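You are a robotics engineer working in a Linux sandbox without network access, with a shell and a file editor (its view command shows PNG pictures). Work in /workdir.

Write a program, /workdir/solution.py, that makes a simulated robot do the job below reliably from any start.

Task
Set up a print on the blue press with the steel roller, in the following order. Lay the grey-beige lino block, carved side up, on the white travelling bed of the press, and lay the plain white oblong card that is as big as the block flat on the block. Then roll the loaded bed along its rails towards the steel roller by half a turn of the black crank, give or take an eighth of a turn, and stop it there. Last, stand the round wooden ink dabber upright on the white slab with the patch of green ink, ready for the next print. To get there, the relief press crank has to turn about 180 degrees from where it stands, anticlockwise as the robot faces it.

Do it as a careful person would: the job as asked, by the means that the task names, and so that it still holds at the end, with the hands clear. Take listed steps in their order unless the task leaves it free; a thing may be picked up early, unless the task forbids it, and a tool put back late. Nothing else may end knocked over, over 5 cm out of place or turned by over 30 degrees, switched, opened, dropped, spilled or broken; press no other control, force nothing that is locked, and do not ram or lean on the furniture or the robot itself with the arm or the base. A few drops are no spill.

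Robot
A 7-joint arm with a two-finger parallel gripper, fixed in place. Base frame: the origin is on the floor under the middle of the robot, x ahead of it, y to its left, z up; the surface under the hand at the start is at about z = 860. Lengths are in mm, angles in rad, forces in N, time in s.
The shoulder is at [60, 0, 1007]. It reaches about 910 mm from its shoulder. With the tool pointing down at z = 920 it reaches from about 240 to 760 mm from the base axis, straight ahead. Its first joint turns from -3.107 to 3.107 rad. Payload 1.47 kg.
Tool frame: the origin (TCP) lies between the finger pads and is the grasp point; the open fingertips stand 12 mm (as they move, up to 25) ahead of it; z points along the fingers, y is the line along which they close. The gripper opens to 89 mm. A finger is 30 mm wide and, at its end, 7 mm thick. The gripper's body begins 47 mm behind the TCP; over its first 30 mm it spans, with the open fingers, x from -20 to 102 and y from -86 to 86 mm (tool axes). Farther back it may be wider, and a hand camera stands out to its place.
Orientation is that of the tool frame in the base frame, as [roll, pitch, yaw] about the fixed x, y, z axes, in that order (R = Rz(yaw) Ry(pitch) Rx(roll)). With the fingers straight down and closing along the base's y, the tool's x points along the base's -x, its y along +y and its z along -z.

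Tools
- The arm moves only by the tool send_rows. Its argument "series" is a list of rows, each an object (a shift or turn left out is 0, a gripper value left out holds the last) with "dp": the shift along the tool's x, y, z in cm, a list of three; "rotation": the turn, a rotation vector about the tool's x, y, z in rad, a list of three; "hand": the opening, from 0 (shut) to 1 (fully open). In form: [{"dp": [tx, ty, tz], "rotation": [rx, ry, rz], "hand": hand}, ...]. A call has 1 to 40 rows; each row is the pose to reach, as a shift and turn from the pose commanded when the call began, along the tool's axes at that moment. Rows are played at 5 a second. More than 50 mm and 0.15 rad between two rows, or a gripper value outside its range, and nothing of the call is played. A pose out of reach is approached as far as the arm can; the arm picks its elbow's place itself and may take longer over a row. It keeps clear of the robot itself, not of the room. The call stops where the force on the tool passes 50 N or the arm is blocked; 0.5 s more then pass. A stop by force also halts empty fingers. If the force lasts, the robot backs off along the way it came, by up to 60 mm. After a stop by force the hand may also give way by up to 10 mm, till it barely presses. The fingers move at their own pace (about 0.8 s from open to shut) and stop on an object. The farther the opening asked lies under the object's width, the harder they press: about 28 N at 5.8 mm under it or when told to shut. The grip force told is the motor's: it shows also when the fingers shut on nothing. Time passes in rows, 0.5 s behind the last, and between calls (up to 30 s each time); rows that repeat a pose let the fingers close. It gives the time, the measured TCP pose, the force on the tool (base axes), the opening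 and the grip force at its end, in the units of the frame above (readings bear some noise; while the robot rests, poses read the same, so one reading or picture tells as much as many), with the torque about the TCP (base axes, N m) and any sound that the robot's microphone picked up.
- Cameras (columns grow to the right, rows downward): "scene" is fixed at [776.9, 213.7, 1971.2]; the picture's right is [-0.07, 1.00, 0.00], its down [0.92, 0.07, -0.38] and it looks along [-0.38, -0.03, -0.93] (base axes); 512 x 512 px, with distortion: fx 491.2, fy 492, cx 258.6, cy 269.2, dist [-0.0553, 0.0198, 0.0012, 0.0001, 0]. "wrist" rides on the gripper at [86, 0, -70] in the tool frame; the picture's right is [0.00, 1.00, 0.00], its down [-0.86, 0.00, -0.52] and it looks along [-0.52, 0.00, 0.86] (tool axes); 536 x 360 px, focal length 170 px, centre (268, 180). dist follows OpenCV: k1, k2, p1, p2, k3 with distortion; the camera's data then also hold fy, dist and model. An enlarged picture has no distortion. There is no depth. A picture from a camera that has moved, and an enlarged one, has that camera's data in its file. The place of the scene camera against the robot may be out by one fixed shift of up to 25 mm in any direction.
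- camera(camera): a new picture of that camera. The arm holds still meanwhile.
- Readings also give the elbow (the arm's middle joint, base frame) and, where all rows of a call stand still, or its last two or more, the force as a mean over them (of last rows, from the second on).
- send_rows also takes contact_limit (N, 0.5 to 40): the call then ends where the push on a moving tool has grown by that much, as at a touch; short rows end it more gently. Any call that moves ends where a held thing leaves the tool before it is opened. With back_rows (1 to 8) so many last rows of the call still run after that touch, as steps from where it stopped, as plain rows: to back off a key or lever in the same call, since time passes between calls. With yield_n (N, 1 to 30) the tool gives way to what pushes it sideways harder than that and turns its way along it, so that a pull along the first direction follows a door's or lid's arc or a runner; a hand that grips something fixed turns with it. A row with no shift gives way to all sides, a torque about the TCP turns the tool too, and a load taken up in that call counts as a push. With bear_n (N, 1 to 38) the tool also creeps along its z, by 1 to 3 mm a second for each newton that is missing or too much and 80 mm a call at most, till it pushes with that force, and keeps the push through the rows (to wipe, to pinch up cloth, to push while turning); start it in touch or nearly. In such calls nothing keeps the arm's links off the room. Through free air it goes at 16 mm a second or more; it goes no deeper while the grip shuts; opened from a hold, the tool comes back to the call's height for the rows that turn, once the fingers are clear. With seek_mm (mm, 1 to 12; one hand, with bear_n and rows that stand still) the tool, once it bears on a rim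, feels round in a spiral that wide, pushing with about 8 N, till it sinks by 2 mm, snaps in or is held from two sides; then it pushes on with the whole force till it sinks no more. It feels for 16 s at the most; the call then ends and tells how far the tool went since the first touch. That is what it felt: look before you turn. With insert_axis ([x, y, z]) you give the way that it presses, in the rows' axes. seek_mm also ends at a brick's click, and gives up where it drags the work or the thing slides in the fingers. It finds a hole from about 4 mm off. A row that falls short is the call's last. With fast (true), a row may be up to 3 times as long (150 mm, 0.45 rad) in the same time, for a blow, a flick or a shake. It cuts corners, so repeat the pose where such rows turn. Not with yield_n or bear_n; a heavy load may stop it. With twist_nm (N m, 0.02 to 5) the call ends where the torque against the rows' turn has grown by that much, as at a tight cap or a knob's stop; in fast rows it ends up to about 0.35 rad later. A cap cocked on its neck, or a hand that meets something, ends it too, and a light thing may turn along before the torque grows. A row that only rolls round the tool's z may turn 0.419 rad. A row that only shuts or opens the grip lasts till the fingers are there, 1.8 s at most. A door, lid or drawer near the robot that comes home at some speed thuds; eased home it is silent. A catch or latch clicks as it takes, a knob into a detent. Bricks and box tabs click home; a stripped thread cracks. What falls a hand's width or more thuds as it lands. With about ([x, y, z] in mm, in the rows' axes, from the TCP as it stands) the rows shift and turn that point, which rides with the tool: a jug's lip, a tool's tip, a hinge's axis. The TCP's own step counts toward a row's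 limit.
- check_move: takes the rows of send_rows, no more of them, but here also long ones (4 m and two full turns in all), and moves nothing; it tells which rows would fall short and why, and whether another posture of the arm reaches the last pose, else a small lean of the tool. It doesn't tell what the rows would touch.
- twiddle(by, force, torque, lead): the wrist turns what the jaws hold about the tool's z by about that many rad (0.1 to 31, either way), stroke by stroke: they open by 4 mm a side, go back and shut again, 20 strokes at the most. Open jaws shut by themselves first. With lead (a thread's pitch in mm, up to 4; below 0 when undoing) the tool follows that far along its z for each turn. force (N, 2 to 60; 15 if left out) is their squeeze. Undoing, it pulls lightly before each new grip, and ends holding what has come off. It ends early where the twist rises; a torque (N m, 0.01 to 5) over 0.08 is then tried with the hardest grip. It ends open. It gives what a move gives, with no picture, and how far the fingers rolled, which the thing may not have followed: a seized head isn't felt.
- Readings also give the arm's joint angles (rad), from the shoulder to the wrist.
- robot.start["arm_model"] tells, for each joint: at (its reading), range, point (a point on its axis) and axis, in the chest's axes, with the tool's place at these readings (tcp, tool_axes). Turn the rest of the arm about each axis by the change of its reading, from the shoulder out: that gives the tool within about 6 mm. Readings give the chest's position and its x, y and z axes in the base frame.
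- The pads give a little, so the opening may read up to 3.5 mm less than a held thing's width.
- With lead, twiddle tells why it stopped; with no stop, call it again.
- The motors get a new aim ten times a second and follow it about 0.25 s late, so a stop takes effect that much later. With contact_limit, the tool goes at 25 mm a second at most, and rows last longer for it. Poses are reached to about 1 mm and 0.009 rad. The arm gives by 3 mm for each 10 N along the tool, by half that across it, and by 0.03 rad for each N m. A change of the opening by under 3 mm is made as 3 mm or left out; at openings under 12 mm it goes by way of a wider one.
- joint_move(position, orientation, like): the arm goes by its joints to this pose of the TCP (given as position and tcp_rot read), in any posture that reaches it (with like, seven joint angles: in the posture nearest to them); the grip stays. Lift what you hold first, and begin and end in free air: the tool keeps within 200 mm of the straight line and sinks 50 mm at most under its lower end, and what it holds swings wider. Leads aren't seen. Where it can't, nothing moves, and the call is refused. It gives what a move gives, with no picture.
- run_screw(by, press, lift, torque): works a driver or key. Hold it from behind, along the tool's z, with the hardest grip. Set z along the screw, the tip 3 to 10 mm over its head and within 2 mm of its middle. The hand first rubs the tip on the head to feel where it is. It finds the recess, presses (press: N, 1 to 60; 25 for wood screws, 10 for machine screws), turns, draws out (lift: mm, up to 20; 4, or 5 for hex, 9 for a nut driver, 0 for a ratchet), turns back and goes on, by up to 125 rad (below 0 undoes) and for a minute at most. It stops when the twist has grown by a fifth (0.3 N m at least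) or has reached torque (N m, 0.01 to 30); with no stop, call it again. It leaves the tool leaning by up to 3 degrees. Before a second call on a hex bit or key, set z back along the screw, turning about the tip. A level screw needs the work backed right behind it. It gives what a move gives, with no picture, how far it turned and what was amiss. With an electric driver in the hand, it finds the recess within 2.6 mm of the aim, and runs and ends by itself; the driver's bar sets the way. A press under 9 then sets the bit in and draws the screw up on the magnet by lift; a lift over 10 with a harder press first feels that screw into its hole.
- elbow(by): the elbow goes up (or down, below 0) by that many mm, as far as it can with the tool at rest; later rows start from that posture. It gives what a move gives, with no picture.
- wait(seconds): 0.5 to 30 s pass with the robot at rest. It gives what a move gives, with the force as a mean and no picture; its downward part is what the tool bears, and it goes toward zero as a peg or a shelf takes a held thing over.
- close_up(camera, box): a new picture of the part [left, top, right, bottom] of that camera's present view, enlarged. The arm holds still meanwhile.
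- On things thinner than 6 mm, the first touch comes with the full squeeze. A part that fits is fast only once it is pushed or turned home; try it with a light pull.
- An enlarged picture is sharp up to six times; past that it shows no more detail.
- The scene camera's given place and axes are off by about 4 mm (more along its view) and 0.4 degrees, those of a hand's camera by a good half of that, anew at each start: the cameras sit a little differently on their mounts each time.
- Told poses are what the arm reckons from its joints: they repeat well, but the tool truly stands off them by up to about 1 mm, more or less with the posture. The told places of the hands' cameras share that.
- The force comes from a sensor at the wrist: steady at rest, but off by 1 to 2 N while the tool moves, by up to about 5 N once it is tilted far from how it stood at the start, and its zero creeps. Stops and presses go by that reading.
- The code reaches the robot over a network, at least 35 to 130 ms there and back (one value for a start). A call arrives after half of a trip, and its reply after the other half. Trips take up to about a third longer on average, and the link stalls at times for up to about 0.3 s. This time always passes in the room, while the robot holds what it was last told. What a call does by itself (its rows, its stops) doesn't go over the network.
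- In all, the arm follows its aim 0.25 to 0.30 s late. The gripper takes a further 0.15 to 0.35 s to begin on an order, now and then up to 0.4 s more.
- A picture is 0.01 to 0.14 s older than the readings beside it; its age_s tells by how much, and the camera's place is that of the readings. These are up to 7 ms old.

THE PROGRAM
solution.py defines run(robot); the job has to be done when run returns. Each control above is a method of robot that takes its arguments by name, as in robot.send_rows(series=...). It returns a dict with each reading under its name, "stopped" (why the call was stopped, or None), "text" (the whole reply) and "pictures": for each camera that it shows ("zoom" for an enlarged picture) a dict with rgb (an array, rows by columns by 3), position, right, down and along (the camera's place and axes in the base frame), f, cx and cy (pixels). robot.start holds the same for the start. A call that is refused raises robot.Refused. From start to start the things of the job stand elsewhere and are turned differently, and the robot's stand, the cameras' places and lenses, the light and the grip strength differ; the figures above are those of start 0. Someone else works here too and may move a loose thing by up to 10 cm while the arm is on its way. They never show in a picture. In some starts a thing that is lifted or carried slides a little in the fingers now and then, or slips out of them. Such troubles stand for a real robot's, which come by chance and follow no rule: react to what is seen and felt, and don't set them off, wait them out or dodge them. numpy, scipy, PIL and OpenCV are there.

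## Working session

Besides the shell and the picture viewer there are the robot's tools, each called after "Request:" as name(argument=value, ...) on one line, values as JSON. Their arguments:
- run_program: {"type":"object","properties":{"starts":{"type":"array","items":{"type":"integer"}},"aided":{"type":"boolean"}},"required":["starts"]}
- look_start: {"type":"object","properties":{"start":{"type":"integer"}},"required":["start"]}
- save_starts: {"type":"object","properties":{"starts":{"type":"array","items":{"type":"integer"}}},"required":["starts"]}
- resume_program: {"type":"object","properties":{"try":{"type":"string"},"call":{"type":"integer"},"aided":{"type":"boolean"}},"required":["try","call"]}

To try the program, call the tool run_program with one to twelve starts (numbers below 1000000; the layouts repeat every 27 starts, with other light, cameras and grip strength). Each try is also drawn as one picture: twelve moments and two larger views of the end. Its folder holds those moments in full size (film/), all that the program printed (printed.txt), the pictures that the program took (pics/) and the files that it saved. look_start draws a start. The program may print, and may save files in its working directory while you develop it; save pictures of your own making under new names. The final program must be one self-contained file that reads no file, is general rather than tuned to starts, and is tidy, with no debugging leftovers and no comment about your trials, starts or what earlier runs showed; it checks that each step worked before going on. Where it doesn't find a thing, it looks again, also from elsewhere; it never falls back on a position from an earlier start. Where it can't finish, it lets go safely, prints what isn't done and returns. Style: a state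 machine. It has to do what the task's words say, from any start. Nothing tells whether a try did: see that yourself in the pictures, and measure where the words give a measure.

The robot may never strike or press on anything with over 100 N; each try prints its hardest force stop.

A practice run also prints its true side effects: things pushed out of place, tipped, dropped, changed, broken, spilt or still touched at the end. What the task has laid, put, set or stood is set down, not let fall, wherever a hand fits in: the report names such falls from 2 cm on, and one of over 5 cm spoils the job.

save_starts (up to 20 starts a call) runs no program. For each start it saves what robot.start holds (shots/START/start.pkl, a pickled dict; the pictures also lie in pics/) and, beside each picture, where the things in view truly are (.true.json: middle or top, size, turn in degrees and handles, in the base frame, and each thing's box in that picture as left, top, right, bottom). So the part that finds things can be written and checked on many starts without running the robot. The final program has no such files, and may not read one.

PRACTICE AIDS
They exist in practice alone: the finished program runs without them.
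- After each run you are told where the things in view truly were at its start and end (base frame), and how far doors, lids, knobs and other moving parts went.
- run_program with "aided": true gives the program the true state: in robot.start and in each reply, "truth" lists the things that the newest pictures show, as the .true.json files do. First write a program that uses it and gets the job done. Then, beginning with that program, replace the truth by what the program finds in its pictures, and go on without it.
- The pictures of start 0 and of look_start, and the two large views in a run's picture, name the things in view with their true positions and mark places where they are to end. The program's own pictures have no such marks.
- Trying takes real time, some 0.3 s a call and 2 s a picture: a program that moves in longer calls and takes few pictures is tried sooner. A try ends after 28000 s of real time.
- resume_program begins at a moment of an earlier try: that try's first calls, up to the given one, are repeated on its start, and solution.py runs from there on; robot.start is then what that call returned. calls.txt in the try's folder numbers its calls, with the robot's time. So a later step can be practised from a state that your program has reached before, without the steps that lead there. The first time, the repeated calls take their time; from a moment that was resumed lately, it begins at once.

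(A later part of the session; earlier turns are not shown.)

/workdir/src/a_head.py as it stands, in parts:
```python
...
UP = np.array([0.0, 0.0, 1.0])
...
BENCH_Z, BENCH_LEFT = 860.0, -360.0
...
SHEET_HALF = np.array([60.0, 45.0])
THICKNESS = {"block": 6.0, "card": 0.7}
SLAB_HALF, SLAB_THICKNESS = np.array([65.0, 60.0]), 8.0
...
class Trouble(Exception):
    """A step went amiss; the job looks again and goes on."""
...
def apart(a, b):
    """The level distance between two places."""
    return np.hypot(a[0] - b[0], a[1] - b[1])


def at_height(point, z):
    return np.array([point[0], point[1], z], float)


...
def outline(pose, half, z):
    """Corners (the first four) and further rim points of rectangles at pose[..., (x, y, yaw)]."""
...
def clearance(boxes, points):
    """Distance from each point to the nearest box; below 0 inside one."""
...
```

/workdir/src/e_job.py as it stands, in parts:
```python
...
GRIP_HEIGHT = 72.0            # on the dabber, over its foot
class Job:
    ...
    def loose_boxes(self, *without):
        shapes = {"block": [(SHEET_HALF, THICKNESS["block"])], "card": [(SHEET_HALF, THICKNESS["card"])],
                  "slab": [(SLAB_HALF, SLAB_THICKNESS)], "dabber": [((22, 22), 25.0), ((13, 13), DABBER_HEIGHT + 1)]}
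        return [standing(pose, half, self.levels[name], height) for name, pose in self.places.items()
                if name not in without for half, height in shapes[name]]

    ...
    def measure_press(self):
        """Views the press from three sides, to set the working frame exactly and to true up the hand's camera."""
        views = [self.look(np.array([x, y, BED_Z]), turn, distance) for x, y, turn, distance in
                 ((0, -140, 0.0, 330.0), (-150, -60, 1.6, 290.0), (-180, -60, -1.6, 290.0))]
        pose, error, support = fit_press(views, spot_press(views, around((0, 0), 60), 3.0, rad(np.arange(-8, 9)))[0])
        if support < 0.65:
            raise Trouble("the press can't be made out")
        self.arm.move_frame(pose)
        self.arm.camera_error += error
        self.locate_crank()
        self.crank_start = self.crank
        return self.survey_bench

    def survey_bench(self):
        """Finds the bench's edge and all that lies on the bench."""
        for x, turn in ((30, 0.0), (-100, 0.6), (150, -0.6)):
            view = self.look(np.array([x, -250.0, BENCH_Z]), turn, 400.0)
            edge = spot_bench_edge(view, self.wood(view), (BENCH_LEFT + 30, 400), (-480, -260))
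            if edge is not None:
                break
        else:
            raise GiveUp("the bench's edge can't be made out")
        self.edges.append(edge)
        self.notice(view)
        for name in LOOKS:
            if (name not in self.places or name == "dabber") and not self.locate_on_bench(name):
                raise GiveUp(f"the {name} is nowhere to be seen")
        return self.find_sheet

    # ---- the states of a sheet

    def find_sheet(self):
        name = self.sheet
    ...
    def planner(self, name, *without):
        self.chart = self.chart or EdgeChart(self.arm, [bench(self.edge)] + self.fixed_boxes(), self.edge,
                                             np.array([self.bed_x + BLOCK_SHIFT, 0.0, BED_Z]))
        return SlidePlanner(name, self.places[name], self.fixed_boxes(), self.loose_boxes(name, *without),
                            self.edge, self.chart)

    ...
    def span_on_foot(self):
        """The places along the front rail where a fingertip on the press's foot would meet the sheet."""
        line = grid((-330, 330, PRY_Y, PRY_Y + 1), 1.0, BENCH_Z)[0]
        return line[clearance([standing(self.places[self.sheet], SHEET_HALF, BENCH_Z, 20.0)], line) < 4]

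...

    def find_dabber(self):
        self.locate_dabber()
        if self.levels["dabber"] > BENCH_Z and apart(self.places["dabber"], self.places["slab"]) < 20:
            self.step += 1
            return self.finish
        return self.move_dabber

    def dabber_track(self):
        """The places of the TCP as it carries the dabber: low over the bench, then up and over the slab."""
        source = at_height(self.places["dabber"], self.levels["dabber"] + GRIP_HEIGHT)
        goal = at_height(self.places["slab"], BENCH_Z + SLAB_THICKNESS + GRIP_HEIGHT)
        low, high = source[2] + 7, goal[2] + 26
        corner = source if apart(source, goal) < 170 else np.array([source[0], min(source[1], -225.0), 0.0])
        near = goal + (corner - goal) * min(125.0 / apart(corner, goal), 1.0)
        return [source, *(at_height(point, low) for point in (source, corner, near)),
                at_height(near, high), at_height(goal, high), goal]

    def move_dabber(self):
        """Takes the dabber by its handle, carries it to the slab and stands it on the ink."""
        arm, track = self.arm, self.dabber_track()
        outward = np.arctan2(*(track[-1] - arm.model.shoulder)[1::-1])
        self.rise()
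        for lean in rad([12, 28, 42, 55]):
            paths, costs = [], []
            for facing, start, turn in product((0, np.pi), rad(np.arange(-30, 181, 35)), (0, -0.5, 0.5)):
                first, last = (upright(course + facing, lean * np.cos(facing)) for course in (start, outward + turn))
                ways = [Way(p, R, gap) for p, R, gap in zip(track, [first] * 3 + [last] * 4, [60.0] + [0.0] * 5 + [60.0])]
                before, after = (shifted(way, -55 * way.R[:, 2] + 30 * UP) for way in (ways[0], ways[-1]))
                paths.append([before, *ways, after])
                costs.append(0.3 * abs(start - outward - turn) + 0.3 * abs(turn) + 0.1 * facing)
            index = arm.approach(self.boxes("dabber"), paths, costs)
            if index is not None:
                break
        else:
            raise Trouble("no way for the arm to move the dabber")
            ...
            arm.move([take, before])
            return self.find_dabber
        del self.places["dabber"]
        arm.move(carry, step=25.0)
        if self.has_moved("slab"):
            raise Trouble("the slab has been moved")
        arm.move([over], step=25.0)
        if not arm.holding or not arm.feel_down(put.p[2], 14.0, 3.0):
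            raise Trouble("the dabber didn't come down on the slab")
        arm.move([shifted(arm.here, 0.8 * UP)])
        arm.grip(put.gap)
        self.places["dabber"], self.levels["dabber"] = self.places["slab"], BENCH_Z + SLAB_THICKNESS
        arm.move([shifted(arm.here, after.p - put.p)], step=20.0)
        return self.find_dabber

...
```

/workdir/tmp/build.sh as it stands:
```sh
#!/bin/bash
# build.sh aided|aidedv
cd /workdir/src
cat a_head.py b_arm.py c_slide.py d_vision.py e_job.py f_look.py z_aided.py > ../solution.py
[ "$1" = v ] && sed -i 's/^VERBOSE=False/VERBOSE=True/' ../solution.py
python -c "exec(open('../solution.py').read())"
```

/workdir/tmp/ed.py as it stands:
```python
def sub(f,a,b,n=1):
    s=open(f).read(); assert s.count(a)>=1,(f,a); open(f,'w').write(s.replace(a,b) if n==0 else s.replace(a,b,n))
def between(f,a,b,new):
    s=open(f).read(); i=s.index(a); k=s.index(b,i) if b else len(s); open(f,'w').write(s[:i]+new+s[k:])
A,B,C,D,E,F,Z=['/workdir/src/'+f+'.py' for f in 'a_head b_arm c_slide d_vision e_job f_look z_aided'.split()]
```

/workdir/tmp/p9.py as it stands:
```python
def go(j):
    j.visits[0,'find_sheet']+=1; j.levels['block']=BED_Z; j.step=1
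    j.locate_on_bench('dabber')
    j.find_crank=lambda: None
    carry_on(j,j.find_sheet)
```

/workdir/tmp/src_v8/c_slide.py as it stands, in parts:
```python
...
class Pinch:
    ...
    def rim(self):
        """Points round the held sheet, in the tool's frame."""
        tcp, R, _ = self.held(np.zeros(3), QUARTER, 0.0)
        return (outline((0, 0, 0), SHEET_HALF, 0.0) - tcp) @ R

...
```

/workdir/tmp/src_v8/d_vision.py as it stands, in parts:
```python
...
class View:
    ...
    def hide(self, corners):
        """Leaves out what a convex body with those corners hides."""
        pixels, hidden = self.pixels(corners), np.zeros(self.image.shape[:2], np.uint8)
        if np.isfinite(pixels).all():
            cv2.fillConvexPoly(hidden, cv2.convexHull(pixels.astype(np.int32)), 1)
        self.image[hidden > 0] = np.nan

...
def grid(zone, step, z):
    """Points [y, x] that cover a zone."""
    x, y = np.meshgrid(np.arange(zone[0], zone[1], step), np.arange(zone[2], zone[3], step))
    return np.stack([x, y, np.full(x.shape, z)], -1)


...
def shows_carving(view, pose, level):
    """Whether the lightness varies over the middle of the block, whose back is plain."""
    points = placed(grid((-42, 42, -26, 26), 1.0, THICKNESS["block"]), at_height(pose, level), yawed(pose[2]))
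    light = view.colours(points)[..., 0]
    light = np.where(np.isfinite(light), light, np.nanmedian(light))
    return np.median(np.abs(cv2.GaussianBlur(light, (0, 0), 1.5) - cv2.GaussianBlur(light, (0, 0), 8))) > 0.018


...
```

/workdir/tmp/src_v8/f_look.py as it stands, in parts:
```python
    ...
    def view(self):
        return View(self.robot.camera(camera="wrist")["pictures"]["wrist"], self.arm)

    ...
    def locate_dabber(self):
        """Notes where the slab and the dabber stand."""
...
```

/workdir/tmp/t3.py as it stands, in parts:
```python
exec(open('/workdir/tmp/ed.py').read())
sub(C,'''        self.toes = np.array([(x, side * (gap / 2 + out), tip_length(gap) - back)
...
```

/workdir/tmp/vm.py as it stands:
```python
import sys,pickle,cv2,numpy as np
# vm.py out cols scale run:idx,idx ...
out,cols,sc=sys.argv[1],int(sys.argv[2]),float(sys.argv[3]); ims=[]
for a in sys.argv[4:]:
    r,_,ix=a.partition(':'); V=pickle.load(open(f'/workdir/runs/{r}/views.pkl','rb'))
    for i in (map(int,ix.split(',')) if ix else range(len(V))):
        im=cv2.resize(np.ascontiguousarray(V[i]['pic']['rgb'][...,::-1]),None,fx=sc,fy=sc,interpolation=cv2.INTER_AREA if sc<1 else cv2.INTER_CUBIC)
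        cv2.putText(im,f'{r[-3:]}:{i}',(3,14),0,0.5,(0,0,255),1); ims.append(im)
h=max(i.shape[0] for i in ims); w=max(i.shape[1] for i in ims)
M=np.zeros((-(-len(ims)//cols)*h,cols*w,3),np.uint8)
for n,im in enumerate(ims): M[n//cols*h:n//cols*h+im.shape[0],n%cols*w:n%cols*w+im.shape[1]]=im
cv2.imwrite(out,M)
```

```bash
cd /workdir; cat src/f_look.py src/z_aided.py
```

```text
    # ---- looking

    def look(self, point, turn=0.0, distance=290.0):
        """A view of the point from above; `turn` picks the way that the camera faces."""
        paths, costs = [], []
        for yaw, lean, extra in product(rad([0, -30, 30, -60, 60, -100, 100]), rad([13, 30, 48]), (0.0, 60.0)):
            R = upright(QUARTER + turn + yaw, lean)
            paths.append([Way(point - R @ ((distance + extra) * SIGHT + CAMERA), R, FULL_GAP)])
            costs.append(1.5 * abs(yaw) + 1.5 * lean + extra / 200)
        self.approach(paths, costs, "look")
        return self.view()

    def view(self):
        return View(self.robot.camera(camera="wrist")["pictures"]["wrist"], self.arm)

    def close_view(self, view, point, reach):
        """An enlarged picture of what lies within `reach` of the point in the view just taken."""
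        pixels = view.pixels(point + reach * heading(np.arange(8) * np.pi / 4))
        corners = np.clip([pixels.min(0), pixels.max(0)], 0, view.image.shape[1::-1])
        reply = self.robot.close_up(camera="wrist", box=corners.round().astype(int).ravel().tolist())
        return View(reply["pictures"]["zoom"], self.arm)

    def wood(self, view):
        return view.surface((BENCH_LEFT + 10, 430, -350, -125), BENCH_Z)

    def sight(self, view, name, leniency=0.0):
        """The best sighting of the thing on the bench, or None."""
        zone = (BENCH_LEFT + 12, 420, self.edge - 20, -40)
        sightings = LOOKS[name].sightings(view, zone, BENCH_Z, self.wood(view))
        taken = furniture(self.edge)
        if name != "slab" and "slab" in self.places:
            taken.append(standing(self.places["slab"], SLAB_HALF, BENCH_Z, SLAB_THICKNESS))
        return likeliest((one for one in sightings if clearance(taken, at_height(one.pose, BENCH_Z)) > 0), leniency)

    def notice(self, view):
        """Notes the things that the view shows on the bench and that belong there still; gives their names."""
        names = set()
        for name in LOOKS:
            sighting = self.levels.get(name, BENCH_Z) == BENCH_Z and self.sight(view, name)
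            if sighting and apart(sighting.pose, view.eye) < 1.3 * (view.eye[2] - BENCH_Z):
                self.places[name], self.levels[name] = sighting.pose, BENCH_Z
                names.add(name)
                if name == "block":
                    self.carved_side_up = shows_carving(view, sighting.pose, BENCH_Z)
                    view.hide(outline(sighting.pose, SHEET_HALF + 2, BENCH_Z + THICKNESS["block"]))
        if "block" in names and "card" not in names and self.block_is_on_card(margin=25.0):
            covered = LOOKS["card"].sightings(view, around(self.places["block"], 150), BENCH_Z, self.wood(view))
            self.places["card"] = max(covered, key=lambda one: one.match + one.support / 2).pose
        return names

    def locate_on_bench(self, name):
        """Looks at the thing from close by, and searches the bench if it has gone. Tells whether it was found."""
        # From right above, the dabber's handle hides its foot; and being small, it must show twice at one place.
        aside, agreement = ((30, -70, 0), 12.0) if name == "dabber" else (0, 70.0)
        others = [(np.array([x, -260.0, BENCH_Z]), turn) for turn in (0.0, 0.9) for x in (30, -220, 260)]
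        self.levels[name], aimed = BENCH_Z, self.places.pop(name, None)
        for turn in (0.0, 0.5, -0.5) * 5:
            if aimed is not None:
                view = self.look(at_height(aimed, BENCH_Z) + aside, turn)
            elif others:
                view = self.look(*others.pop(0), distance=350.0)
            else:
                break
            if name not in self.notice(view):
                hunch = aimed is None and self.sight(view, name, leniency=0.25)
                aimed = hunch.pose if hunch else None
            elif aimed is None or apart(aimed, self.places[name]) > agreement:
                aimed = self.places.pop(name)
            else:
                self.measure_edge(view, self.places[name][0])
                return True
        return False

    def measure_edge(self, view, x):
        """Measures the bench's edge once more near x, if the camera stood well over the bench."""
        xs = max(x - 200, BENCH_LEFT + 15), x + 200
        edge = spot_bench_edge(view, self.wood(view), xs, (self.edge - 25, self.edge + 25))
        if edge is not None and view.eye[1] > edge + 30:
            self.edges.append(edge)

    def locate_on_bed(self, name):
        """Looks for the block on the bed, or for the card on the block. Tells whether it is there."""
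        middle = np.array([self.bed_x, 0.0, BED_Z])
        for turn in (0.0, 0.8):
            view = self.close_view(self.look(middle - (0, 25, 0), turn), middle, 135.0)
            white = bed_colour(view, self.bed_x - 112)
            if name == "card":
                stack = spot_stack(view, self.places["block"], self.bed_x, white)
                if stack:
                    self.places["card"], self.places["block"] = stack
                    self.levels["card"] = BED_Z + THICKNESS["block"]
                    return True
            else:
                sighting = likeliest(BLOCK_ON_BED.sightings(view, around(middle, 105), BED_Z, white))
                if sighting:
                    self.places["block"], self.levels["block"] = sighting.pose, BED_Z
                    self.carved_side_up = shows_carving(view, sighting.pose, BED_Z)
                    return True
        return False

    def locate_sheet(self, name):
        searches = [self.locate_on_bench, self.locate_on_bed]
        if self.levels.get(name, BENCH_Z) > BENCH_Z:
            searches.reverse()
        if not any(search(name) for search in searches):
            raise GiveUp(f"the {name} is nowhere to be seen")

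    def has_moved(self, name):
        """A last glance from where the hand is: whether the thing seems to have left its place."""
        view, pose, level = self.view(), self.places[name], self.levels[name]
        if name == "dabber":
            found, _, support, seen = max(LOOKS[name].sightings(view, around(pose, 6), level, self.wood(view)),
                                          key=lambda one: one.match)
        else:
            found, support, seen = LOOKS[name].fit(view, pose, level)
        doubted = self.doubts.get(name)
        if seen < 0.3 or (support > 0.5 and apart(found, pose) < 6) or (doubted is not None and apart(doubted, pose) < 4):
            return False
        self.doubts[name] = pose
        return True

    def locate_crank(self):
        """Notes where the bed and the crank that drives it stand."""
        for x, turn in ((-130, 0.0), (-170, 0.6), (-90, -0.6)):
            view = self.look(np.array([x, -120.0, BED_Z]), turn, 310.0)
            bed_x = spot_bed(view)
            if bed_x is not None:
                self.bed_x, self.crank = bed_x, spot_crank(view, self.wood(view), (bed_x - BED_X) / BED_TRAVEL)
                return
        raise GiveUp("the bed can't be made out")

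    def locate_dabber(self):
        """Notes where the slab and the dabber stand."""
        if not self.locate_on_bench("slab"):
            raise GiveUp("the slab is nowhere to be seen")
        if self.visits[self.step, "move_dabber"]:
            slab, level = at_height(self.places["slab"], BENCH_Z + SLAB_THICKNESS), BENCH_Z + SLAB_THICKNESS
            view = self.look(slab + (-50, -60, 0))
            sighting = likeliest(LOOKS["dabber"].sightings(view, around(slab, 65), level, self.wood(view)))
            if sighting:
                self.places["dabber"], self.levels["dabber"] = sighting.pose, level
                return
        if not self.locate_on_bench("dabber"):
            raise GiveUp("the dabber is not seen standing anywhere")


def run(robot):
    Job(robot).run()


np.set_printoptions(precision=1, suppress=True, linewidth=200)
NAMES={'block':'lino block','card':'printing card','slab':'ink slab','dabber':'ink dabber','bed':'relief press bed top'}
import pickle, time, sys, builtins
class Spy:
    def __init__(s,r): s.r=r; s.pics=[]; s.T={}; s.job=None
    def __getattr__(s,n):
        f=getattr(s.r,n)
        if n=='joint_move':
            def g(**k):
                try: return f(**k)
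                except s.r.Refused as e: print('   refused',str(e)[:150]); raise
            return g
        if n not in('camera','close_up'): return f
        def g(**k):
            r=f(**k); T={t['name']:t for t in r.get('truth',[])}; s.T.update(T); a=s.job.arm
            fr=sys._getframe(1); calls=[]
            while fr and fr.f_code.co_name!='run': calls.append(fr.f_code.co_name); fr=fr.f_back
            s.pics.append(dict(pic=list(r['pictures'].values())[0],truth=T,origin=a.origin,axes=a.axes,here=tuple(a.here),gap=a.reply['finger_gap'],step=s.job.step,calls=[c for c in calls if c!='g'],error=a.camera_error.copy(),places=dict(s.job.places),edge=s.job.edge))
            return r
        return g
def told(j,name):
    t=j.robot.T.get(NAMES[name]); p=j.places.get(name); a=j.arm
    s=f"{name} {'-' if p is None else np.r_[p[:2],np.degrees(wrap(p[2],np.pi))]} z{j.levels.get(name,0):.0f}"
    if t and p is not None:
        c=a.axes.T@(np.array(t['centre'])-a.origin); y=rad(t['yaw'])-np.arctan2(a.axes[1,0],a.axes[0,0])
        s+=f" err {np.r_[p[:2]-c[:2],np.degrees(wrap(p[2]-y,np.pi))*(name!='dabber')]} z{t['foot_top_z'][0]:.0f} t{t['tilt']}"
    return s
def frame_err(j):
    t=j.robot.T.get('relief press crank'); a=j.arm
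    if not t: return ''
    v=a.axes.T@-np.array(t['axis']); return f"frame err {(a.axes.T@(np.array(t['pivot'])-a.origin))[:2]} {np.degrees(np.arctan2(-v[0],v[1])):.1f} true crank {t['now']}"
def trace(cls,name,fmt):
    f=getattr(cls,name)
    def g(self,*a,**k):
        r=f(self,*a,**k); s=fmt(self,a,k,r)
        if s: print(s)
        return r
    g.__name__=name; setattr(cls,name,g)
trace(Arm,'try_move',lambda s,a,k,r: f"   move t={s.reply['time_s']:.0f} {s.here.p} err {s.here.p-a[0][-1].p} f {np.array(s.reply['ft_force'])} gap {s.reply['finger_gap']} {str(r)[:60]}" if r and 'changed' not in r or VERBOSE else '')
trace(Arm,'feel_down',lambda s,a,k,r: f"   feel {r} {s.here.p[2]-a[0]:.1f}")
trace(Arm,'swing',lambda s,a,k,r: f"   swing {r} q {s.posture} dq {s.posture-a[1]}" if not r or np.abs(s.posture-a[1]).max()>.35 else '')
trace(Arm,'grip',lambda s,a,k,r: f"   grip {a[0]:.0f} {s.reply['finger_gap']} {s.reply['finger_force']}")
trace(Arm,'approach',lambda s,a,k,r: f"   approach {r}/{len(a[1])} q {s.posture}" if len(a[1][0])>2 or r is None else '')
trace(Job,'locate_on_bench',lambda s,a,k,r: f"  bench {r} {told(s,a[0])} edge {s.edge:.1f} up {s.carved_side_up}"+(' | '+told(s,'card') if a[0]=='block' and r and s.block_is_on_card(25) else ''))
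trace(Job,'locate_on_bed',lambda s,a,k,r: f"  bed {r} {told(s,a[0])} | {told(s,'block') if a[0]=='card' else ''}")
trace(Job,'has_moved',lambda s,a,k,r: f"  MOVED {told(s,a[0])}" if r else '')
trace(Job,'locate_dabber',lambda s,a,k,r: f"  {told(s,'dabber')}")
trace(Job,'locate_crank',lambda s,a,k,r: f"  crank {np.degrees(s.crank):.0f} bed {s.bed_x:.1f} {frame_err(s)}")
trace(Job,'measure_press',lambda s,a,k,r: f"  camera {s.arm.camera_error[:3]} shoulder {s.arm.model.shoulder}")
trace(Job,'survey_bench',lambda s,a,k,r: f"  edge {s.edge:.1f} "+' | '.join(told(s,n) for n in LOOKS))
for n in 'find_sheet pry_sheet clear_card part_sheets slide_sheet lay_sheet check_sheet square_sheet find_crank turn_crank find_dabber move_dabber recover'.split():
    trace(Job,n,lambda s,a,k,r: f"-> {r.__name__} (step {s.step}, t={s.arm.reply['time_s']:.0f})" if r.__name__!='find_sheet' else '')
VERBOSE=False
LOG=open('log.txt','w')
def print(*a):
    builtins.print(*a,file=LOG,flush=True)
    if not str(a[0]).startswith(('  ','->')): builtins.print(str(a[0])[:110])
def run(robot):
    spy=Spy(robot); j=spy.job=Job(spy)
    try: j.run()
    finally: builtins.print(dict((k[1][:6]+str(k[0]),v) for k,v in j.visits.items() if k[1] in MOST_VISITS and v>1)); pickle.dump(spy.pics,open('views.pkl','wb'))
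```

```bash
cd /workdir; python - <<'E'
exec(open('tmp/ed.py').read())
sub(F,'''            if sighting and apart(sighting.pose, view.eye) < 1.3 * (view.eye[2] - BENCH_Z):
''','''            if not sighting or apart(sighting.pose, view.eye) > 1.3 * (view.eye[2] - BENCH_Z):
                continue
            if name == "dabber" and name in self.places and apart(sighting.pose, self.places[name]) < 22:
                continue            # a passing glance at it is less exact than the look that found it
''')
sub(F,'''                self.places[name], self.levels[name] = sighting.pose, BENCH_Z
                names.add(name)
                if name == "block":
                    self.carved_side_up = shows_carving(view, sighting.pose, BENCH_Z)
                    view.hide(outline(sighting.pose, SHEET_HALF + 2, BENCH_Z + THICKNESS["block"]))
''','''            self.places[name], self.levels[name] = sighting.pose, BENCH_Z
            names.add(name)
            if name == "block":
                self.carved_side_up = shows_carving(view, sighting.pose, BENCH_Z)
                view.hide(outline(sighting.pose, SHEET_HALF + 2, BENCH_Z + THICKNESS["block"]))
''')
E
python tmp/mkres.py 060_start5004 tmp/p9.py 24; ls runs | tail -8
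```

```text
060_start5010
060_start5011
061_start5004
062_start5004
063_start5004
064_start5004
065_start5004
066_start5004
```

Request:
resume_program(try="060_start5004", call=141, aided=true)

```text
start 5004: the program ran to its end; ended at 437 s after 102 calls; force stops 0; side effects: none; picture: runs/067_start5004/film.png
truly, at the start (base frame, mm): lino block middle [624.0, 0.0, 863.0], turned 5.0 degrees; relief press bed top top [613.0, 405.0, 946.0], turned -45.0 degrees; printing card middle [431.0, 177.0, 860.0], turned -44.0 degrees; relief press crank middle [722.0, 284.0, 984.0], turned to 0.0 degrees (shut 0.0, open 667.0); ink dabber middle [380.0, 344.0, 907.0], turned -47.0 degrees; ink slab middle [724.0, -143.0, 864.0], turned -157.0 degrees
truly, at the end (base frame, mm): lino block middle [610.0, 408.0, 949.0], turned -45.0 degrees; relief press bed top top [613.0, 405.0, 946.0], turned -45.0 degrees; printing card middle [608.0, 406.0, 953.0], turned -45.0 degrees; relief press crank middle [722.0, 284.0, 984.0], turned to 0.0 degrees (shut 0.0, open 667.0); ink dabber middle [380.0, 344.0, 907.0], turned -47.0 degrees; ink slab middle [724.0, -143.0, 864.0], turned -157.0 degrees; relief press bed middle [613.0, 405.0, 940.0], slid to 0.0 (shut 0.0, open 326.0); ink pot middle [711.0, 486.0, 1447.0], turned -27.0 degrees; ink pot middle [661.0, 534.0, 1447.0], turned -31.0 degrees; ink pot middle [760.0, 435.0, 1447.0], turned -56.0 degrees; lino drawer middle [552.0, 273.0, 711.0], slid to 0.0 (shut 0.0, open 416.0)
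truly, parts that move: relief press crank turns from 0 (shut) to 667 (open) degrees: 0 at the start, 0 to 0 on the way, 0 at the end; relief press bed slides from 0 (shut) to 326 (open) mm: 0 at the start, 0 to 0 on the way, 0 at the end; lino drawer slides from 0 (shut) to 416 (open) mm: 0 at the start, 0 to 0 on the way, 0 at the end; tenth drying rack leaf turns from 0 (shut) to 40 (open) degrees: -0 at the start, -0 to -0 on the way, -0 at the end; ninth drying rack leaf turns from 0 (shut) to 40 (open) degrees: -0 at the start, -0 to -0 on the way, -0 at the end; eighth drying rack leaf turns from 0 (shut) to 40 (open) degrees: -0 at the start, -0 to -0 on the way, -0 at the end; seventh drying rack leaf turns from 0 (shut) to 40 (open) degrees: -0 at the start, -0 to -0 on the way, -0 at the end; card drawer slides from 0 (shut) to 416 (open) mm: 0 at the start, 0 to 0 on the way, 0 at the end
```

```bash
cd /workdir; cat runs/067_start5004/log.txt
```

```text
  bench True dabber [-284.  -208.3    0. ] z860 err [ 1.7 -2.2  0. ] z860 t0 edge -378.0 up True
  bench True card [-169.8 -129.1   -1.3] z860 err [-0.1  0.8 -0.2] z860 t13 edge -377.7 up True
-> slide_sheet (step 1, t=267)
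-> pry_sheet (step 1, t=272)
   approach 27/64 q [ 0.2 -0.   0.5  2.4  1.   0.3 -2.5]
   feel True 0.2
  bench True card [ -87.8 -172.1  -29.8] z860 err [-0.1  0.3  0.3] z860 t6 edge -377.4 up True
-> slide_sheet (step 1, t=304)
   approach 73/84 q [-0.1 -0.1  0.7  2.4 -0.5  0.3  0.7]
   feel True -0.5
  bench True card [  69.5 -214.    -6.7] z860 err [ 1.  -1.2  0.3] z860 t0 edge -377.7 up True
-> slide_sheet (step 1, t=337)
   approach 14/84 q [-0.1  0.   0.   2.3  0.4  0.6  2.1]
   feel True -0.3
  bench True card [  61.1 -296.3   -5.4] z860 err [ 0.4 -0.8 -0.3] z860 t0 edge -377.9 up True
-> slide_sheet (step 1, t=370)
   approach 18/84 q [ 0.   0.1  0.   2.1  0.3  0.7 -0.8]
   feel True -0.4
  bench True card [  55.2 -363.6   -5.5] z860 err [ 0.9 -0.9 -0.4] z860 t0 edge -377.9 up True
-> lay_sheet (step 1, t=395)
   approach 12/16 q [ 0.6 -0.8 -1.   2.8  0.3  0.4  0.3]
   grip 0 0.9 23.4
   feel True 1.8
  bed True card [-167.3   -1.9   -0.1] z952 err [ 0.9 -0.7 -0. ] z952 t0 | block [-167.6    1.3   -1.1] z946 err [ 0.5 -0.3 -1. ] z946 t0
-> check_sheet (step 1, t=437)
-> <lambda> (step 2, t=437)
```

View /workdir/runs/067_start5004/film.png

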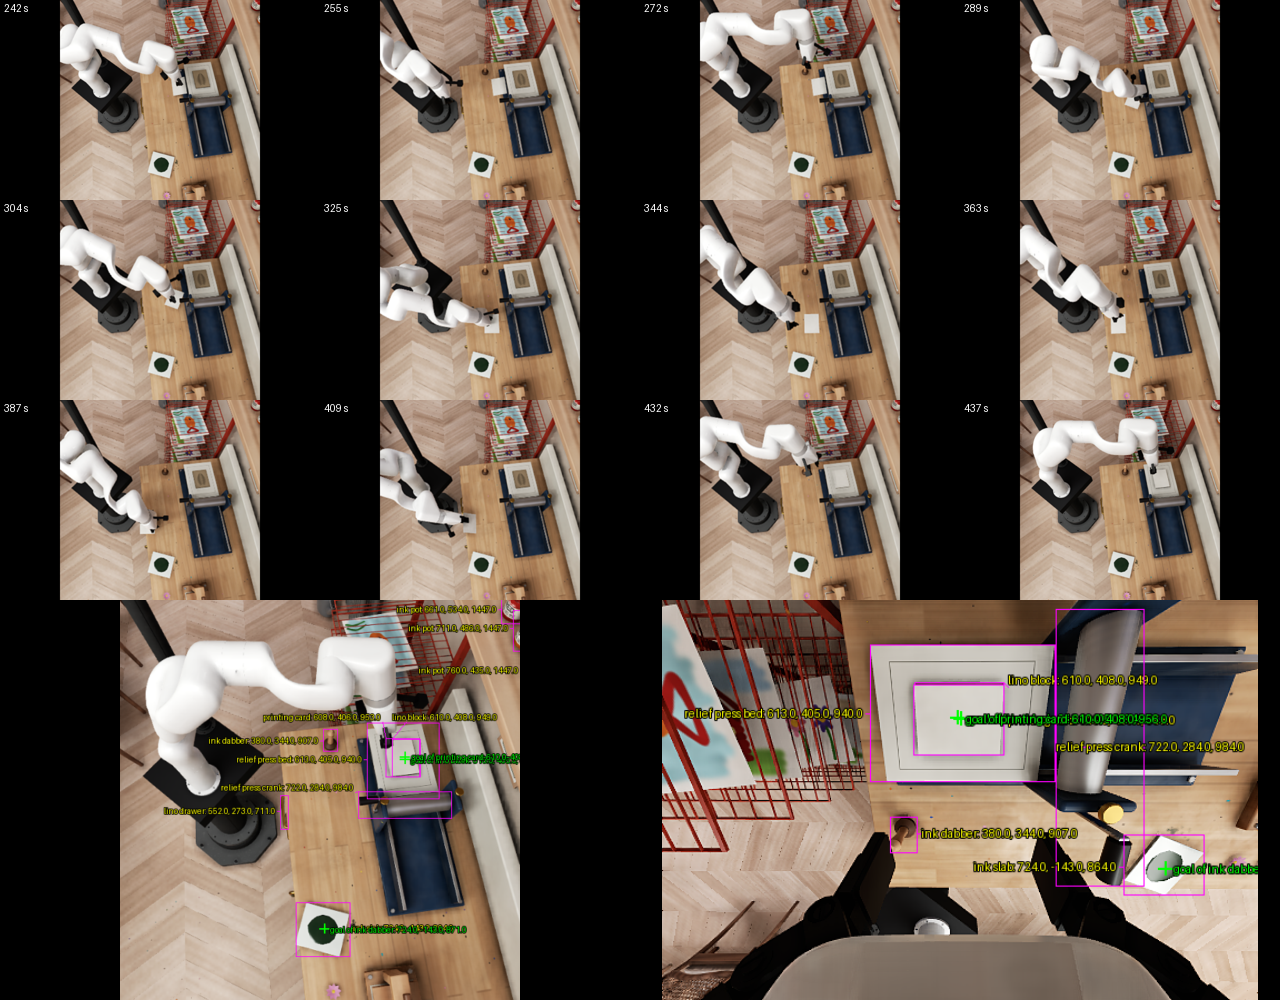

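```bash
cd /workdir; cp -r src tmp/src_v9; python tmp/mkres.py 057_start2070 tmp/p9.py 32; sed -n 218,228p runs/057_start2070/calls.txt | cut -c1-150
```

```text
218 385.9 s camera
219 387.8 s joint_move
220 389.7 s joint_move
221 389.8 s check_move
222 391.3 s send_rows
223 391.4 s camera
224 393.9 s send_rows
225 395.1 s send_rows
226 396.6 s joint_move
227 396.7 s check_move
228 398.3 s send_rows
```

Request:
resume_program(try="057_start2070", call=223, aided=true)

```text
start 2070: the program ran to its end; ended at 434 s after 36 calls; force stops 0; side effects: none; picture: runs/068_start2070/film.png
truly, at the start (base frame, mm): lino block middle [303.0, -214.0, 863.0], turned -86.0 degrees; relief press bed top top [620.0, -47.0, 946.0], turned -90.0 degrees; printing card middle [330.0, -80.0, 860.0], turned -89.0 degrees; relief press crank middle [612.0, -210.0, 984.0], turned to 0.0 degrees (shut 0.0, open 667.0); ink dabber middle [438.0, 25.0, 907.0], turned -1.0 degrees; ink slab middle [360.0, -553.0, 864.0], turned -159.0 degrees
truly, at the end (base frame, mm): lino block middle [619.0, -36.0, 949.0], turned -87.0 degrees; relief press bed top top [620.0, -47.0, 946.0], turned -90.0 degrees; printing card middle [476.0, -61.0, 870.0], turned -84.0 degrees; relief press crank middle [612.0, -210.0, 984.0], turned to 0.0 degrees (shut 0.0, open 667.0); ink dabber middle [438.0, 25.0, 907.0], turned -1.0 degrees; ink slab middle [360.0, -553.0, 864.0], turned -159.0 degrees; relief press bed middle [620.0, -47.0, 940.0], slid to 0.0 (shut 0.0, open 326.0)
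truly, parts that move: relief press crank turns from 0 (shut) to 667 (open) degrees: 0 at the start, 0 to 0 on the way, 0 at the end; relief press bed slides from 0 (shut) to 326 (open) mm: 0 at the start, 0 to 0 on the way, 0 at the end; lino drawer slides from 0 (shut) to 416 (open) mm: 0 at the start, 0 to 0 on the way, 0 at the end; tenth drying rack leaf turns from 0 (shut) to 40 (open) degrees: -0 at the start, -0 to -0 on the way, -0 at the end; ninth drying rack leaf turns from 0 (shut) to 40 (open) degrees: -0 at the start, -0 to -0 on the way, -0 at the end; eighth drying rack leaf turns from 0 (shut) to 40 (open) degrees: -0 at the start, -0 to -0 on the way, -0 at the end; card drawer slides from 0 (shut) to 416 (open) mm: 0 at the start, 0 to 0 on the way, 0 at the end; flower press screw turns from 0 (shut) to 1440 (open) degrees: 0 at the start, 0 to 0 on the way, 0 at the end
pry_sheet: no way for the arm to pry the card off the press
pry_sheet: no way for the arm to pry the card off the press
pry_sheet: no way for the arm to pry the card off the press
pry_sheet: no way for the arm to pry the card off the press
Not finished (too many tries): the card is not laid on the block; the crank is not turned by half a turn; the
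```

```bash
cd /workdir; cat runs/068_start2070/log.txt; cat tmp/t11.py; cat tmp/off.py; python tmp/vm.py tmp/o.png 2 1.2 068_start2070:0,1 
```

```text
  bench True dabber [-233. -183.    0.] z860 err [ 0.8 -0.8 -0. ] z860 t0 edge -378.9 up True
  bench True card [-148.4 -143.1    6.3] z860 err [-0.7  1.4  0.6] z860 t170 edge -378.9 up True
-> slide_sheet (step 1, t=400)
-> pry_sheet (step 1, t=406)
   approach None/64 q [-0.1 -0.6 -0.1  2.1 -0.   1.4 -0.2]
pry_sheet: no way for the arm to pry the card off the press
   grip 89 88.8 0.0
  bench True card [-148.6 -142.9    6.4] z860 err [-0.9  1.7  0.7] z860 t170 edge -378.8 up True
-> slide_sheet (step 1, t=410)
-> pry_sheet (step 1, t=412)
   approach None/64 q [-0.1 -0.6 -0.1  2.1 -0.   1.4 -0.2]
pry_sheet: no way for the arm to pry the card off the press
   grip 89 88.8 0.0
  bench True card [-148.4 -143.     6.4] z860 err [-0.7  1.6  0.6] z860 t170 edge -378.8 up True
-> slide_sheet (step 1, t=417)
-> pry_sheet (step 1, t=419)
   approach None/64 q [-0.1 -0.6 -0.1  2.1 -0.   1.4 -0.2]
pry_sheet: no way for the arm to pry the card off the press
   grip 89 88.8 0.1
  bench True card [-148.5 -143.1    6.4] z860 err [-0.8  1.5  0.7] z860 t170 edge -378.7 up True
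-> slide_sheet (step 1, t=424)
-> pry_sheet (step 1, t=426)
   approach None/64 q [-0.1 -0.6 -0.1  2.1 -0.   1.4 -0.2]
pry_sheet: no way for the arm to pry the card off the press
   grip 89 88.8 0.1
  bench True card [-148.3 -143.1    6.4] z860 err [-0.7  1.4  0.6] z860 t170 edge -378.8 up True
-> slide_sheet (step 1, t=431)
-> pry_sheet (step 1, t=433)
   grip 89 88.8 0.1
Not finished (too many tries): the card is not laid on the block; the crank is not turned by half a turn; the dabber does not stand on the slab.
exec(open('/workdir/tmp/off.py').read())
j=job('065_start5004',-1); j.step=1; j.levels['block']=BED_Z
j.places['card']=np.array([-169.3,-129,-.02]); print(j.places, j.span_on_foot()[[0,-1]])
def app(paths,costs,purpose,boxes):
    arm=j.arm
    P=[[arm.overhead(p[0]),*p,arm.overhead(p[-1])] for p in paths]
    p,R,g=subdivide(P,20.,.2)
    r={k:c for c,k,_ in arm.rank(boxes,paths,costs)[::-1]}
    for k in range(len(paths)):
        rooms=np.array([hand_room([b],p[k],R[k],g[k]) for b in boxes])
        b,s=np.unravel_index(rooms.argmin(),rooms.shape)
        print(k,np.round(costs[k],1),'room',rooms.min().round(1),'box',b,boxes[b][0],'at',p[k,s],r.get(k))
    raise SystemExit
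j.approach=app; j.pry_sheet()
import sys,pickle; sys.path.insert(0,'/workdir/tmp')
import numpy as np
exec(''.join(open(f'/workdir/src/{f}.py').read() for f in ['a_head','b_arm','c_slide','d_vision','e_job','f_look']))
np.set_printoptions(precision=1,suppress=True,linewidth=200)
class R0:
    class Refused(Exception): pass
def job(run,i=-1):
    n=int(run.split('start')[1])%27
    r=R0(); r.start=pickle.load(open(f'/workdir/shots/{n}/start.pkl','rb'))
    v=pickle.load(open(f'/workdir/runs/{run}/views.pkl','rb'))[i]
    j=Job(r); j.arm.set_frame(v['origin'],v['axes']); j.places=dict(v['places']); j.levels={k:BENCH_Z for k in LOOKS}; j.edges=[v['edge']]; j.crank=j.crank_start=0.; j.bed_x=BED_X; j.step=v['step']
    return j
```

View /workdir/tmp/o.png

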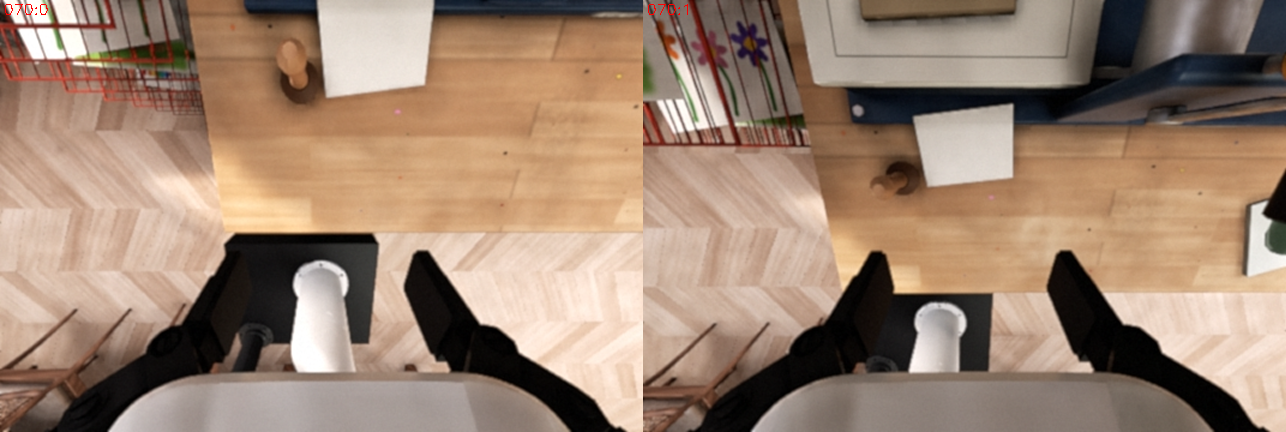

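```bash
cd /workdir; python - <<'E'
exec(open('tmp/ed.py').read())
sub(E,'''            return self.find_sheet
        if len(self.span_on_foot()):
''','''            return self.find_sheet
        if apart(self.places["dabber"], planner.start) < 130 and self.visits[self.step, "move_dabber"] < 2:
            return self.move_dabber
        if len(self.span_on_foot()):
''')
between(E,'''    def find_dabber(self):''','''        outward = ''','''    def find_dabber(self):
        self.locate_dabber()
        if self.step < 3:
            return self.find_sheet
        if self.levels["dabber"] > BENCH_Z and apart(self.places["dabber"], self.places["slab"]) < 20:
            self.step += 1
            return self.finish
        return self.move_dabber

    def dabber_target(self):
        """Where the dabber is to stand: on the ink or, before its turn has come, out of the sheets' way."""
        if self.step == 3:
            return at_height(self.places["slab"], BENCH_Z + SLAB_THICKNESS)
        source = at_height(self.places["dabber"], BENCH_Z)
        spots = grid((BENCH_LEFT + 55, 300, self.edge + 55, -200), 15.0, BENCH_Z).reshape(-1, 3)
        room = clearance(self.loose_boxes("dabber"), np.linspace(source, spots, 20) - 25 * UP)
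        blocked = room.min(0) < np.minimum(room[0], 35.0) - 2
        return spots[np.argmax(np.minimum(room[-1], 140.0) - np.linalg.norm(spots - source, axis=1) / 3 - 999 * blocked)]

    def dabber_track(self, target):
        """The places of the TCP as it carries the dabber: low over the bench, then up and over the slab's rim."""
        source = at_height(self.places["dabber"], self.levels["dabber"] + GRIP_HEIGHT)
        goal = target + GRIP_HEIGHT * UP
        low, high = source[2] + 7, goal[2] + (26 if target[2] > BENCH_Z else 7)
        corner = source if apart(source, goal) < 170 else np.array([source[0], min(source[1], -225.0), 0.0])
        near = goal + (corner - goal) * 125.0 / max(apart(corner, goal), 125.0)
        return [source, *(at_height(point, low) for point in (source, corner, near)),
                at_height(near, high), at_height(goal, high), goal]

    def move_dabber(self):
        """Takes the dabber by its handle, carries it to its target and stands it there."""
        arm, target = self.arm, self.dabber_target()
        track = self.dabber_track(target)
''')
sub(E,'''raise Trouble("the dabber didn't come down on the slab")''','''raise Trouble("the dabber didn't come down where it should")''')
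sub(E,'''        self.places["dabber"], self.levels["dabber"] = self.places["slab"], BENCH_Z + SLAB_THICKNESS
''','''        self.places["dabber"], self.levels["dabber"] = at_height(target, 0), target[2]
''')
sub(E,'''            return self.survey_bench
        return (self.find_sheet,''','''            return self.survey_bench
        if "dabber" not in self.places:
            return self.find_dabber
        return (self.find_sheet,''')
sub(F,'''        if self.visits[self.step, "move_dabber"]:''','''        if self.visits[3, "move_dabber"]:''')
E
python tmp/mkres.py 057_start2070 tmp/p9.py 32
```

```text
(no output)
```

Request:
resume_program(try="057_start2070", call=223, aided=true)

```text
start 2070: the program ran to its end; ended at 808 s after 233 calls; force stops 0; side effects: none; picture: runs/069_start2070/film.png
truly, at the start (base frame, mm): lino block middle [303.0, -214.0, 863.0], turned -86.0 degrees; relief press bed top top [620.0, -47.0, 946.0], turned -90.0 degrees; printing card middle [330.0, -80.0, 860.0], turned -89.0 degrees; relief press crank middle [612.0, -210.0, 984.0], turned to 0.0 degrees (shut 0.0, open 667.0); ink dabber middle [438.0, 25.0, 907.0], turned -1.0 degrees; ink slab middle [360.0, -553.0, 864.0], turned -159.0 degrees
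truly, at the end (base frame, mm): relief press bed top top [620.0, -47.0, 946.0], turned -90.0 degrees; printing card middle [619.0, -36.0, 953.0], turned -87.0 degrees; relief press crank middle [612.0, -210.0, 984.0], turned to 0.0 degrees (shut 0.0, open 667.0); ink dabber middle [327.0, 97.0, 907.0], turned -2.0 degrees; ink slab middle [360.0, -553.0, 864.0], turned -159.0 degrees; relief press bed middle [620.0, -47.0, 940.0], slid to 0.0 (shut 0.0, open 326.0); tenth drying rack leaf middle [643.0, 380.0, 1065.0], turned to -0.0 degrees (shut 0.0, open 40.0)
truly, parts that move: relief press crank turns from 0 (shut) to 667 (open) degrees: 0 at the start, 0 to 0 on the way, 0 at the end; relief press bed slides from 0 (shut) to 326 (open) mm: 0 at the start, 0 to 0 on the way, 0 at the end; tenth drying rack leaf turns from 0 (shut) to 40 (open) degrees: -0 at the start, -0 to -0 on the way, -0 at the end; ninth drying rack leaf turns from 0 (shut) to 40 (open) degrees: -0 at the start, -0 to -0 on the way, -0 at the end; eighth drying rack leaf turns from 0 (shut) to 40 (open) degrees: -0 at the start, -0 to -0 on the way, -0 at the end; seventh drying rack leaf turns from 0 (shut) to 40 (open) degrees: -0 at the start, -0 to -0 on the way, -0 at the end; flower press screw turns from 0 (shut) to 1440 (open) degrees: 0 at the start, 0 to 0 on the way, 0 at the end; flower press platen slides from 0 (shut) to 33 (open) mm: 0 at the start, 0 to 0 on the way, 0 at the end
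```

```bash
cd /workdir; cat runs/069_start2070/log.txt
```

```text
  bench True dabber [-233. -183.    0.] z860 err [ 0.8 -0.8 -0. ] z860 t0 edge -379.1 up True
  bench True card [-148.6 -142.9    6.3] z860 err [-1.   1.7  0.5] z860 t170 edge -379.0 up True
-> slide_sheet (step 1, t=400)
-> move_dabber (step 1, t=405)
   approach 12/42 q [ 0.  -0.5  0.   2.5  0.1  1.  -0.4]
   grip 0 26.9 25.6
   feel True -1.0
   grip 60 60.5 0.1
-> find_dabber (step 1, t=425)
  bench True slab [ 343.6 -261.2  -69. ] z860 err [-0.2  1.5  0.2] z860 t0 edge -379.1 up True
  bench True dabber [-306.  -291.1    0. ] z860 err [ 0.3  1.7 -0. ] z860 t0 edge -379.1 up True
  dabber [-306.  -291.1    0. ] z860 err [ 0.3  1.7 -0. ] z860 t0
  bench True card [-148.4 -143.     6.4] z860 err [-0.8  1.6  0.6] z860 t170 edge -379.0 up True
-> slide_sheet (step 1, t=446)
   approach None/84 q [-0.1 -0.6 -0.1  2.1 -0.   1.4 -0.2]
-> pry_sheet (step 1, t=449)
   approach 31/64 q [ 0.6 -0.5 -0.6  2.9  0.4 -0.2 -2.1]
   feel True 0.7
  bench True card [-145.2 -150.9    4.2] z860 err [-1.5  1.7  0.4] z860 t171 edge -378.8 up True
-> slide_sheet (step 1, t=473)
   approach None/84 q [-0.1 -0.6 -0.1  2.1 -0.   1.4 -0.2]
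   approach None/84 q [-0.1 -0.6 -0.1  2.1 -0.   1.4 -0.2]
   approach None/84 q [-0.1 -0.6 -0.1  2.1 -0.   1.4 -0.2]
   approach None/84 q [-0.1 -0.6 -0.1  2.1 -0.   1.4 -0.2]
   approach None/84 q [-0.1 -0.6 -0.1  2.1 -0.   1.4 -0.2]
   approach 42/84 q [-0.1 -0.1  0.2  2.4 -0.9  1.1  2.2]
   feel True -0.5
  bench True card [-171.7 -152.3   -0.7] z860 err [-1.   2.2 -0.4] z860 t170 edge -378.7 up True
-> slide_sheet (step 1, t=500)
   approach 12/84 q [-0.  -0.2 -0.   2.4 -0.4  1.  -1.4]
   feel True -0.4
  MOVED card [-171.7 -152.3   -0.7] z860 err [-1.   2.2 -0.4] z860 t170
  bench True card [-171.7 -152.2   -0.6] z860 err [-1.   2.3 -0.4] z860 t170 edge -378.7 up True
-> slide_sheet (step 1, t=521)
   approach 12/84 q [-0.  -0.2 -0.   2.4 -0.4  1.  -1.4]
   feel True -0.3
  bench True card [-195.8 -152.4   -2.7] z860 err [-1.1  2.   0.5] z860 t171 edge -378.7 up True
-> slide_sheet (step 1, t=546)
   approach 72/84 q [ 0.8 -0.6 -0.6  2.7 -1.   0.5  0.9]
   feel True -0.3
  MOVED card [-195.8 -152.4   -2.7] z860 err [-1.1  2.   0.5] z860 t171
  bench True card [-195.8 -152.3   -2.6] z860 err [-1.1  2.1  0.7] z860 t171 edge -378.7 up True
-> slide_sheet (step 1, t=566)
   approach 72/84 q [ 0.7 -0.6 -0.6  2.8 -1.   0.5  0.9]
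   feel True -0.2
  bench True card [ -38.5 -172.7   -9.2] z860 err [156.2 -18.4  -6. ] z860 t171 edge -378.7 up True
-> slide_sheet (step 1, t=592)
   approach 7/84 q [ 0.5 -0.3 -0.7  2.3 -0.2  1.1 -1.5]
   feel True 0.1
  bench True card [   0.7 -170.2    6. ] z860 err [195.4 -15.8   9.3] z860 t171 edge -378.7 up True
-> slide_sheet (step 1, t=618)
   approach 60/84 q [ 0.  -0.2 -0.8  2.4  0.5  0.6  1.9]
   feel True -0.4
  bench True card [-149.5 -225.3   32. ] z860 err [-0.5  1.2  0.3] z860 t180 edge -378.7 up True
-> slide_sheet (step 1, t=649)
   approach 0/84 q [-0.  -0.3 -0.   2.4 -0.   1.   2.5]
   feel True 0.2
  bench True card [-137.9 -240.1   37.9] z860 err [-0.8  0.5  0.2] z860 t180 edge -378.7 up True
-> slide_sheet (step 1, t=677)
   approach 0/84 q [ 0.7 -0.4 -0.7  2.4 -0.3  1.1  2.6]
   feel True 0.5
  bench True card [ -47.7 -358.2   38.1] z860 err [-0.1  0.8  0.3] z860 t180 edge -378.7 up True
-> lay_sheet (step 1, t=708)
   approach 9/16 q [-1.7 -0.5  0.1  2.6  0.6  1.7 -0.9]
   grip 0 0.7 22.8
   feel True 4.2
  bed True card [-176.2    8.8    6.8] z952 err [-1.2  0.2 -0. ] z952 t180 | block [-173.5   -0.7    2.8] z946 err [-1.4  0.7 -0. ] z946 t0
-> check_sheet (step 1, t=753)
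-> square_sheet (step 1, t=753)
   approach 10/80 q [ 0.1  0.2 -0.1  1.8  0.1  0.7 -0.2]
   feel True -0.0
  bed True card [-177.8   -1.7    3.6] z952 err [-0.7 -0.2 -0.1] z952 t180 | block [-173.5   -0.7    2.6] z946 err [-1.4  0.7 -0.1] z946 t0
-> check_sheet (step 1, t=780)
-> square_sheet (step 1, t=780)
   approach 0/80 q [ 0.2  0.3 -0.   1.5 -0.1  1.3  1.7]
   feel True 0.2
  bed True card [-173.2   -1.7    2.9] z952 err [-1.1 -0.2  0.1] z952 t180 | block [-173.5   -2.2    2.9] z946 err [-1.4 -0.8  0.1] z946 t0
-> check_sheet (step 1, t=808)
-> <lambda> (step 2, t=808)
```

```bash
cd /workdir; rm -rf tmp/src_v9; cp -r src tmp/src_v9; tail -22 runs/057_start2074/log.txt | cut -c1-200; python tmp/vm.py tmp/o.png 2 1.0 057_start2074:38,39,40,41; cat tmp/z_drop.py
```

```text
  bench True block [ 171.2 -363.1    9.8] z860 err [ 0.2 -0.9 -0.1] z860 t0 edge -378.8 up True
-> lay_sheet (step 0, t=254)
   approach 12/16 q [-0.6  0.3 -0.1  1.9  1.   1.2 -0.5]
   grip 0 5.5 26.6
   feel True 0.1
  bed True block [-167.5    0.6   -0.8] z946 err [1.6 0.1 0.3] z946 t0 | 
-> check_sheet (step 0, t=296)
  bench True card [-130.6 -288.9    0.7] z860 err [-0.4  1.2 -0.3] z860 t0 edge -378.7 up True
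-> slide_sheet (step 1, t=303)
   approach 18/84 q [ 0.4 -0.2  0.   2.4  0.3  0.6 -0.6]
   feel True 0.1
  bench True card [-108.8 -357.4   22.1] z860 err [0.2 0.5 0.1] z860 t0 edge -378.7 up True
-> lay_sheet (step 1, t=330)
   approach 12/16 q [ 0.  -0.6 -0.4  2.7  0.8  1.1 -0.4]
   grip 0 0.7 22.9
DROP step 1 u 0.95 at [-193.3  -49.4 1037.2]
lay_sheet: the held thing left the tool
   grip 44 43.9 0.0
  bench False card - z860 edge -378.7 up True
  bed False card - z860 | block [-167.5    0.6   -0.8] z946 err [1.6 0.1 0.3] z946 t0
   grip 89 88.8 0.0
Not finished (the card is nowhere to be seen): the card is not laid on the block; the crank is not turned by half a turn; the dabber does not stand on the slab.

DROPS=DROPSET
_try=Arm.try_move
def dropping(self,ways,**k):
    fr=sys._getframe(2); fn=fr.f_code.co_name
    if fn in('lay_sheet','move_dabber') and self.holding and k.get('step')==25.0 and len(ways)>1:
        j=fr.f_locals['self']
        if j.step in DROPS:
            DROPS.remove(j.step)
            rng=np.random.default_rng(int(abs(self.camera_error[0])*1e6)+j.step); u=rng.uniform(0.05,1)
            p,R,g=subdivide([[self.here,*ways]],25.,.12); n=max(2,int(u*p.shape[1]))
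            W=[Way(*w) for w in zip(p[0,1:n+2],R[0,1:n+2],g[0,1:n+2])]
            W=W[:-2]+[w._replace(gap=40. if j.step==3 else 14.) for w in W[-2:]]
            for i in range(0,len(W),38): self.reply=self.robot.send_rows(series=self.rows(W[i:i+38]+W[i:i+38][-1:]*3))
            self.reply=self.robot.send_rows(series=[{'hand':.4 if j.step==3 else .15}]*4); self.gap=self.reply['finger_gap']
            print(f'DROP step {j.step} u {u:.2f} at {self.here.p}')
            return 'the held thing left the tool'
    return _try(self,ways,**k)
Arm.try_move=dropping
```

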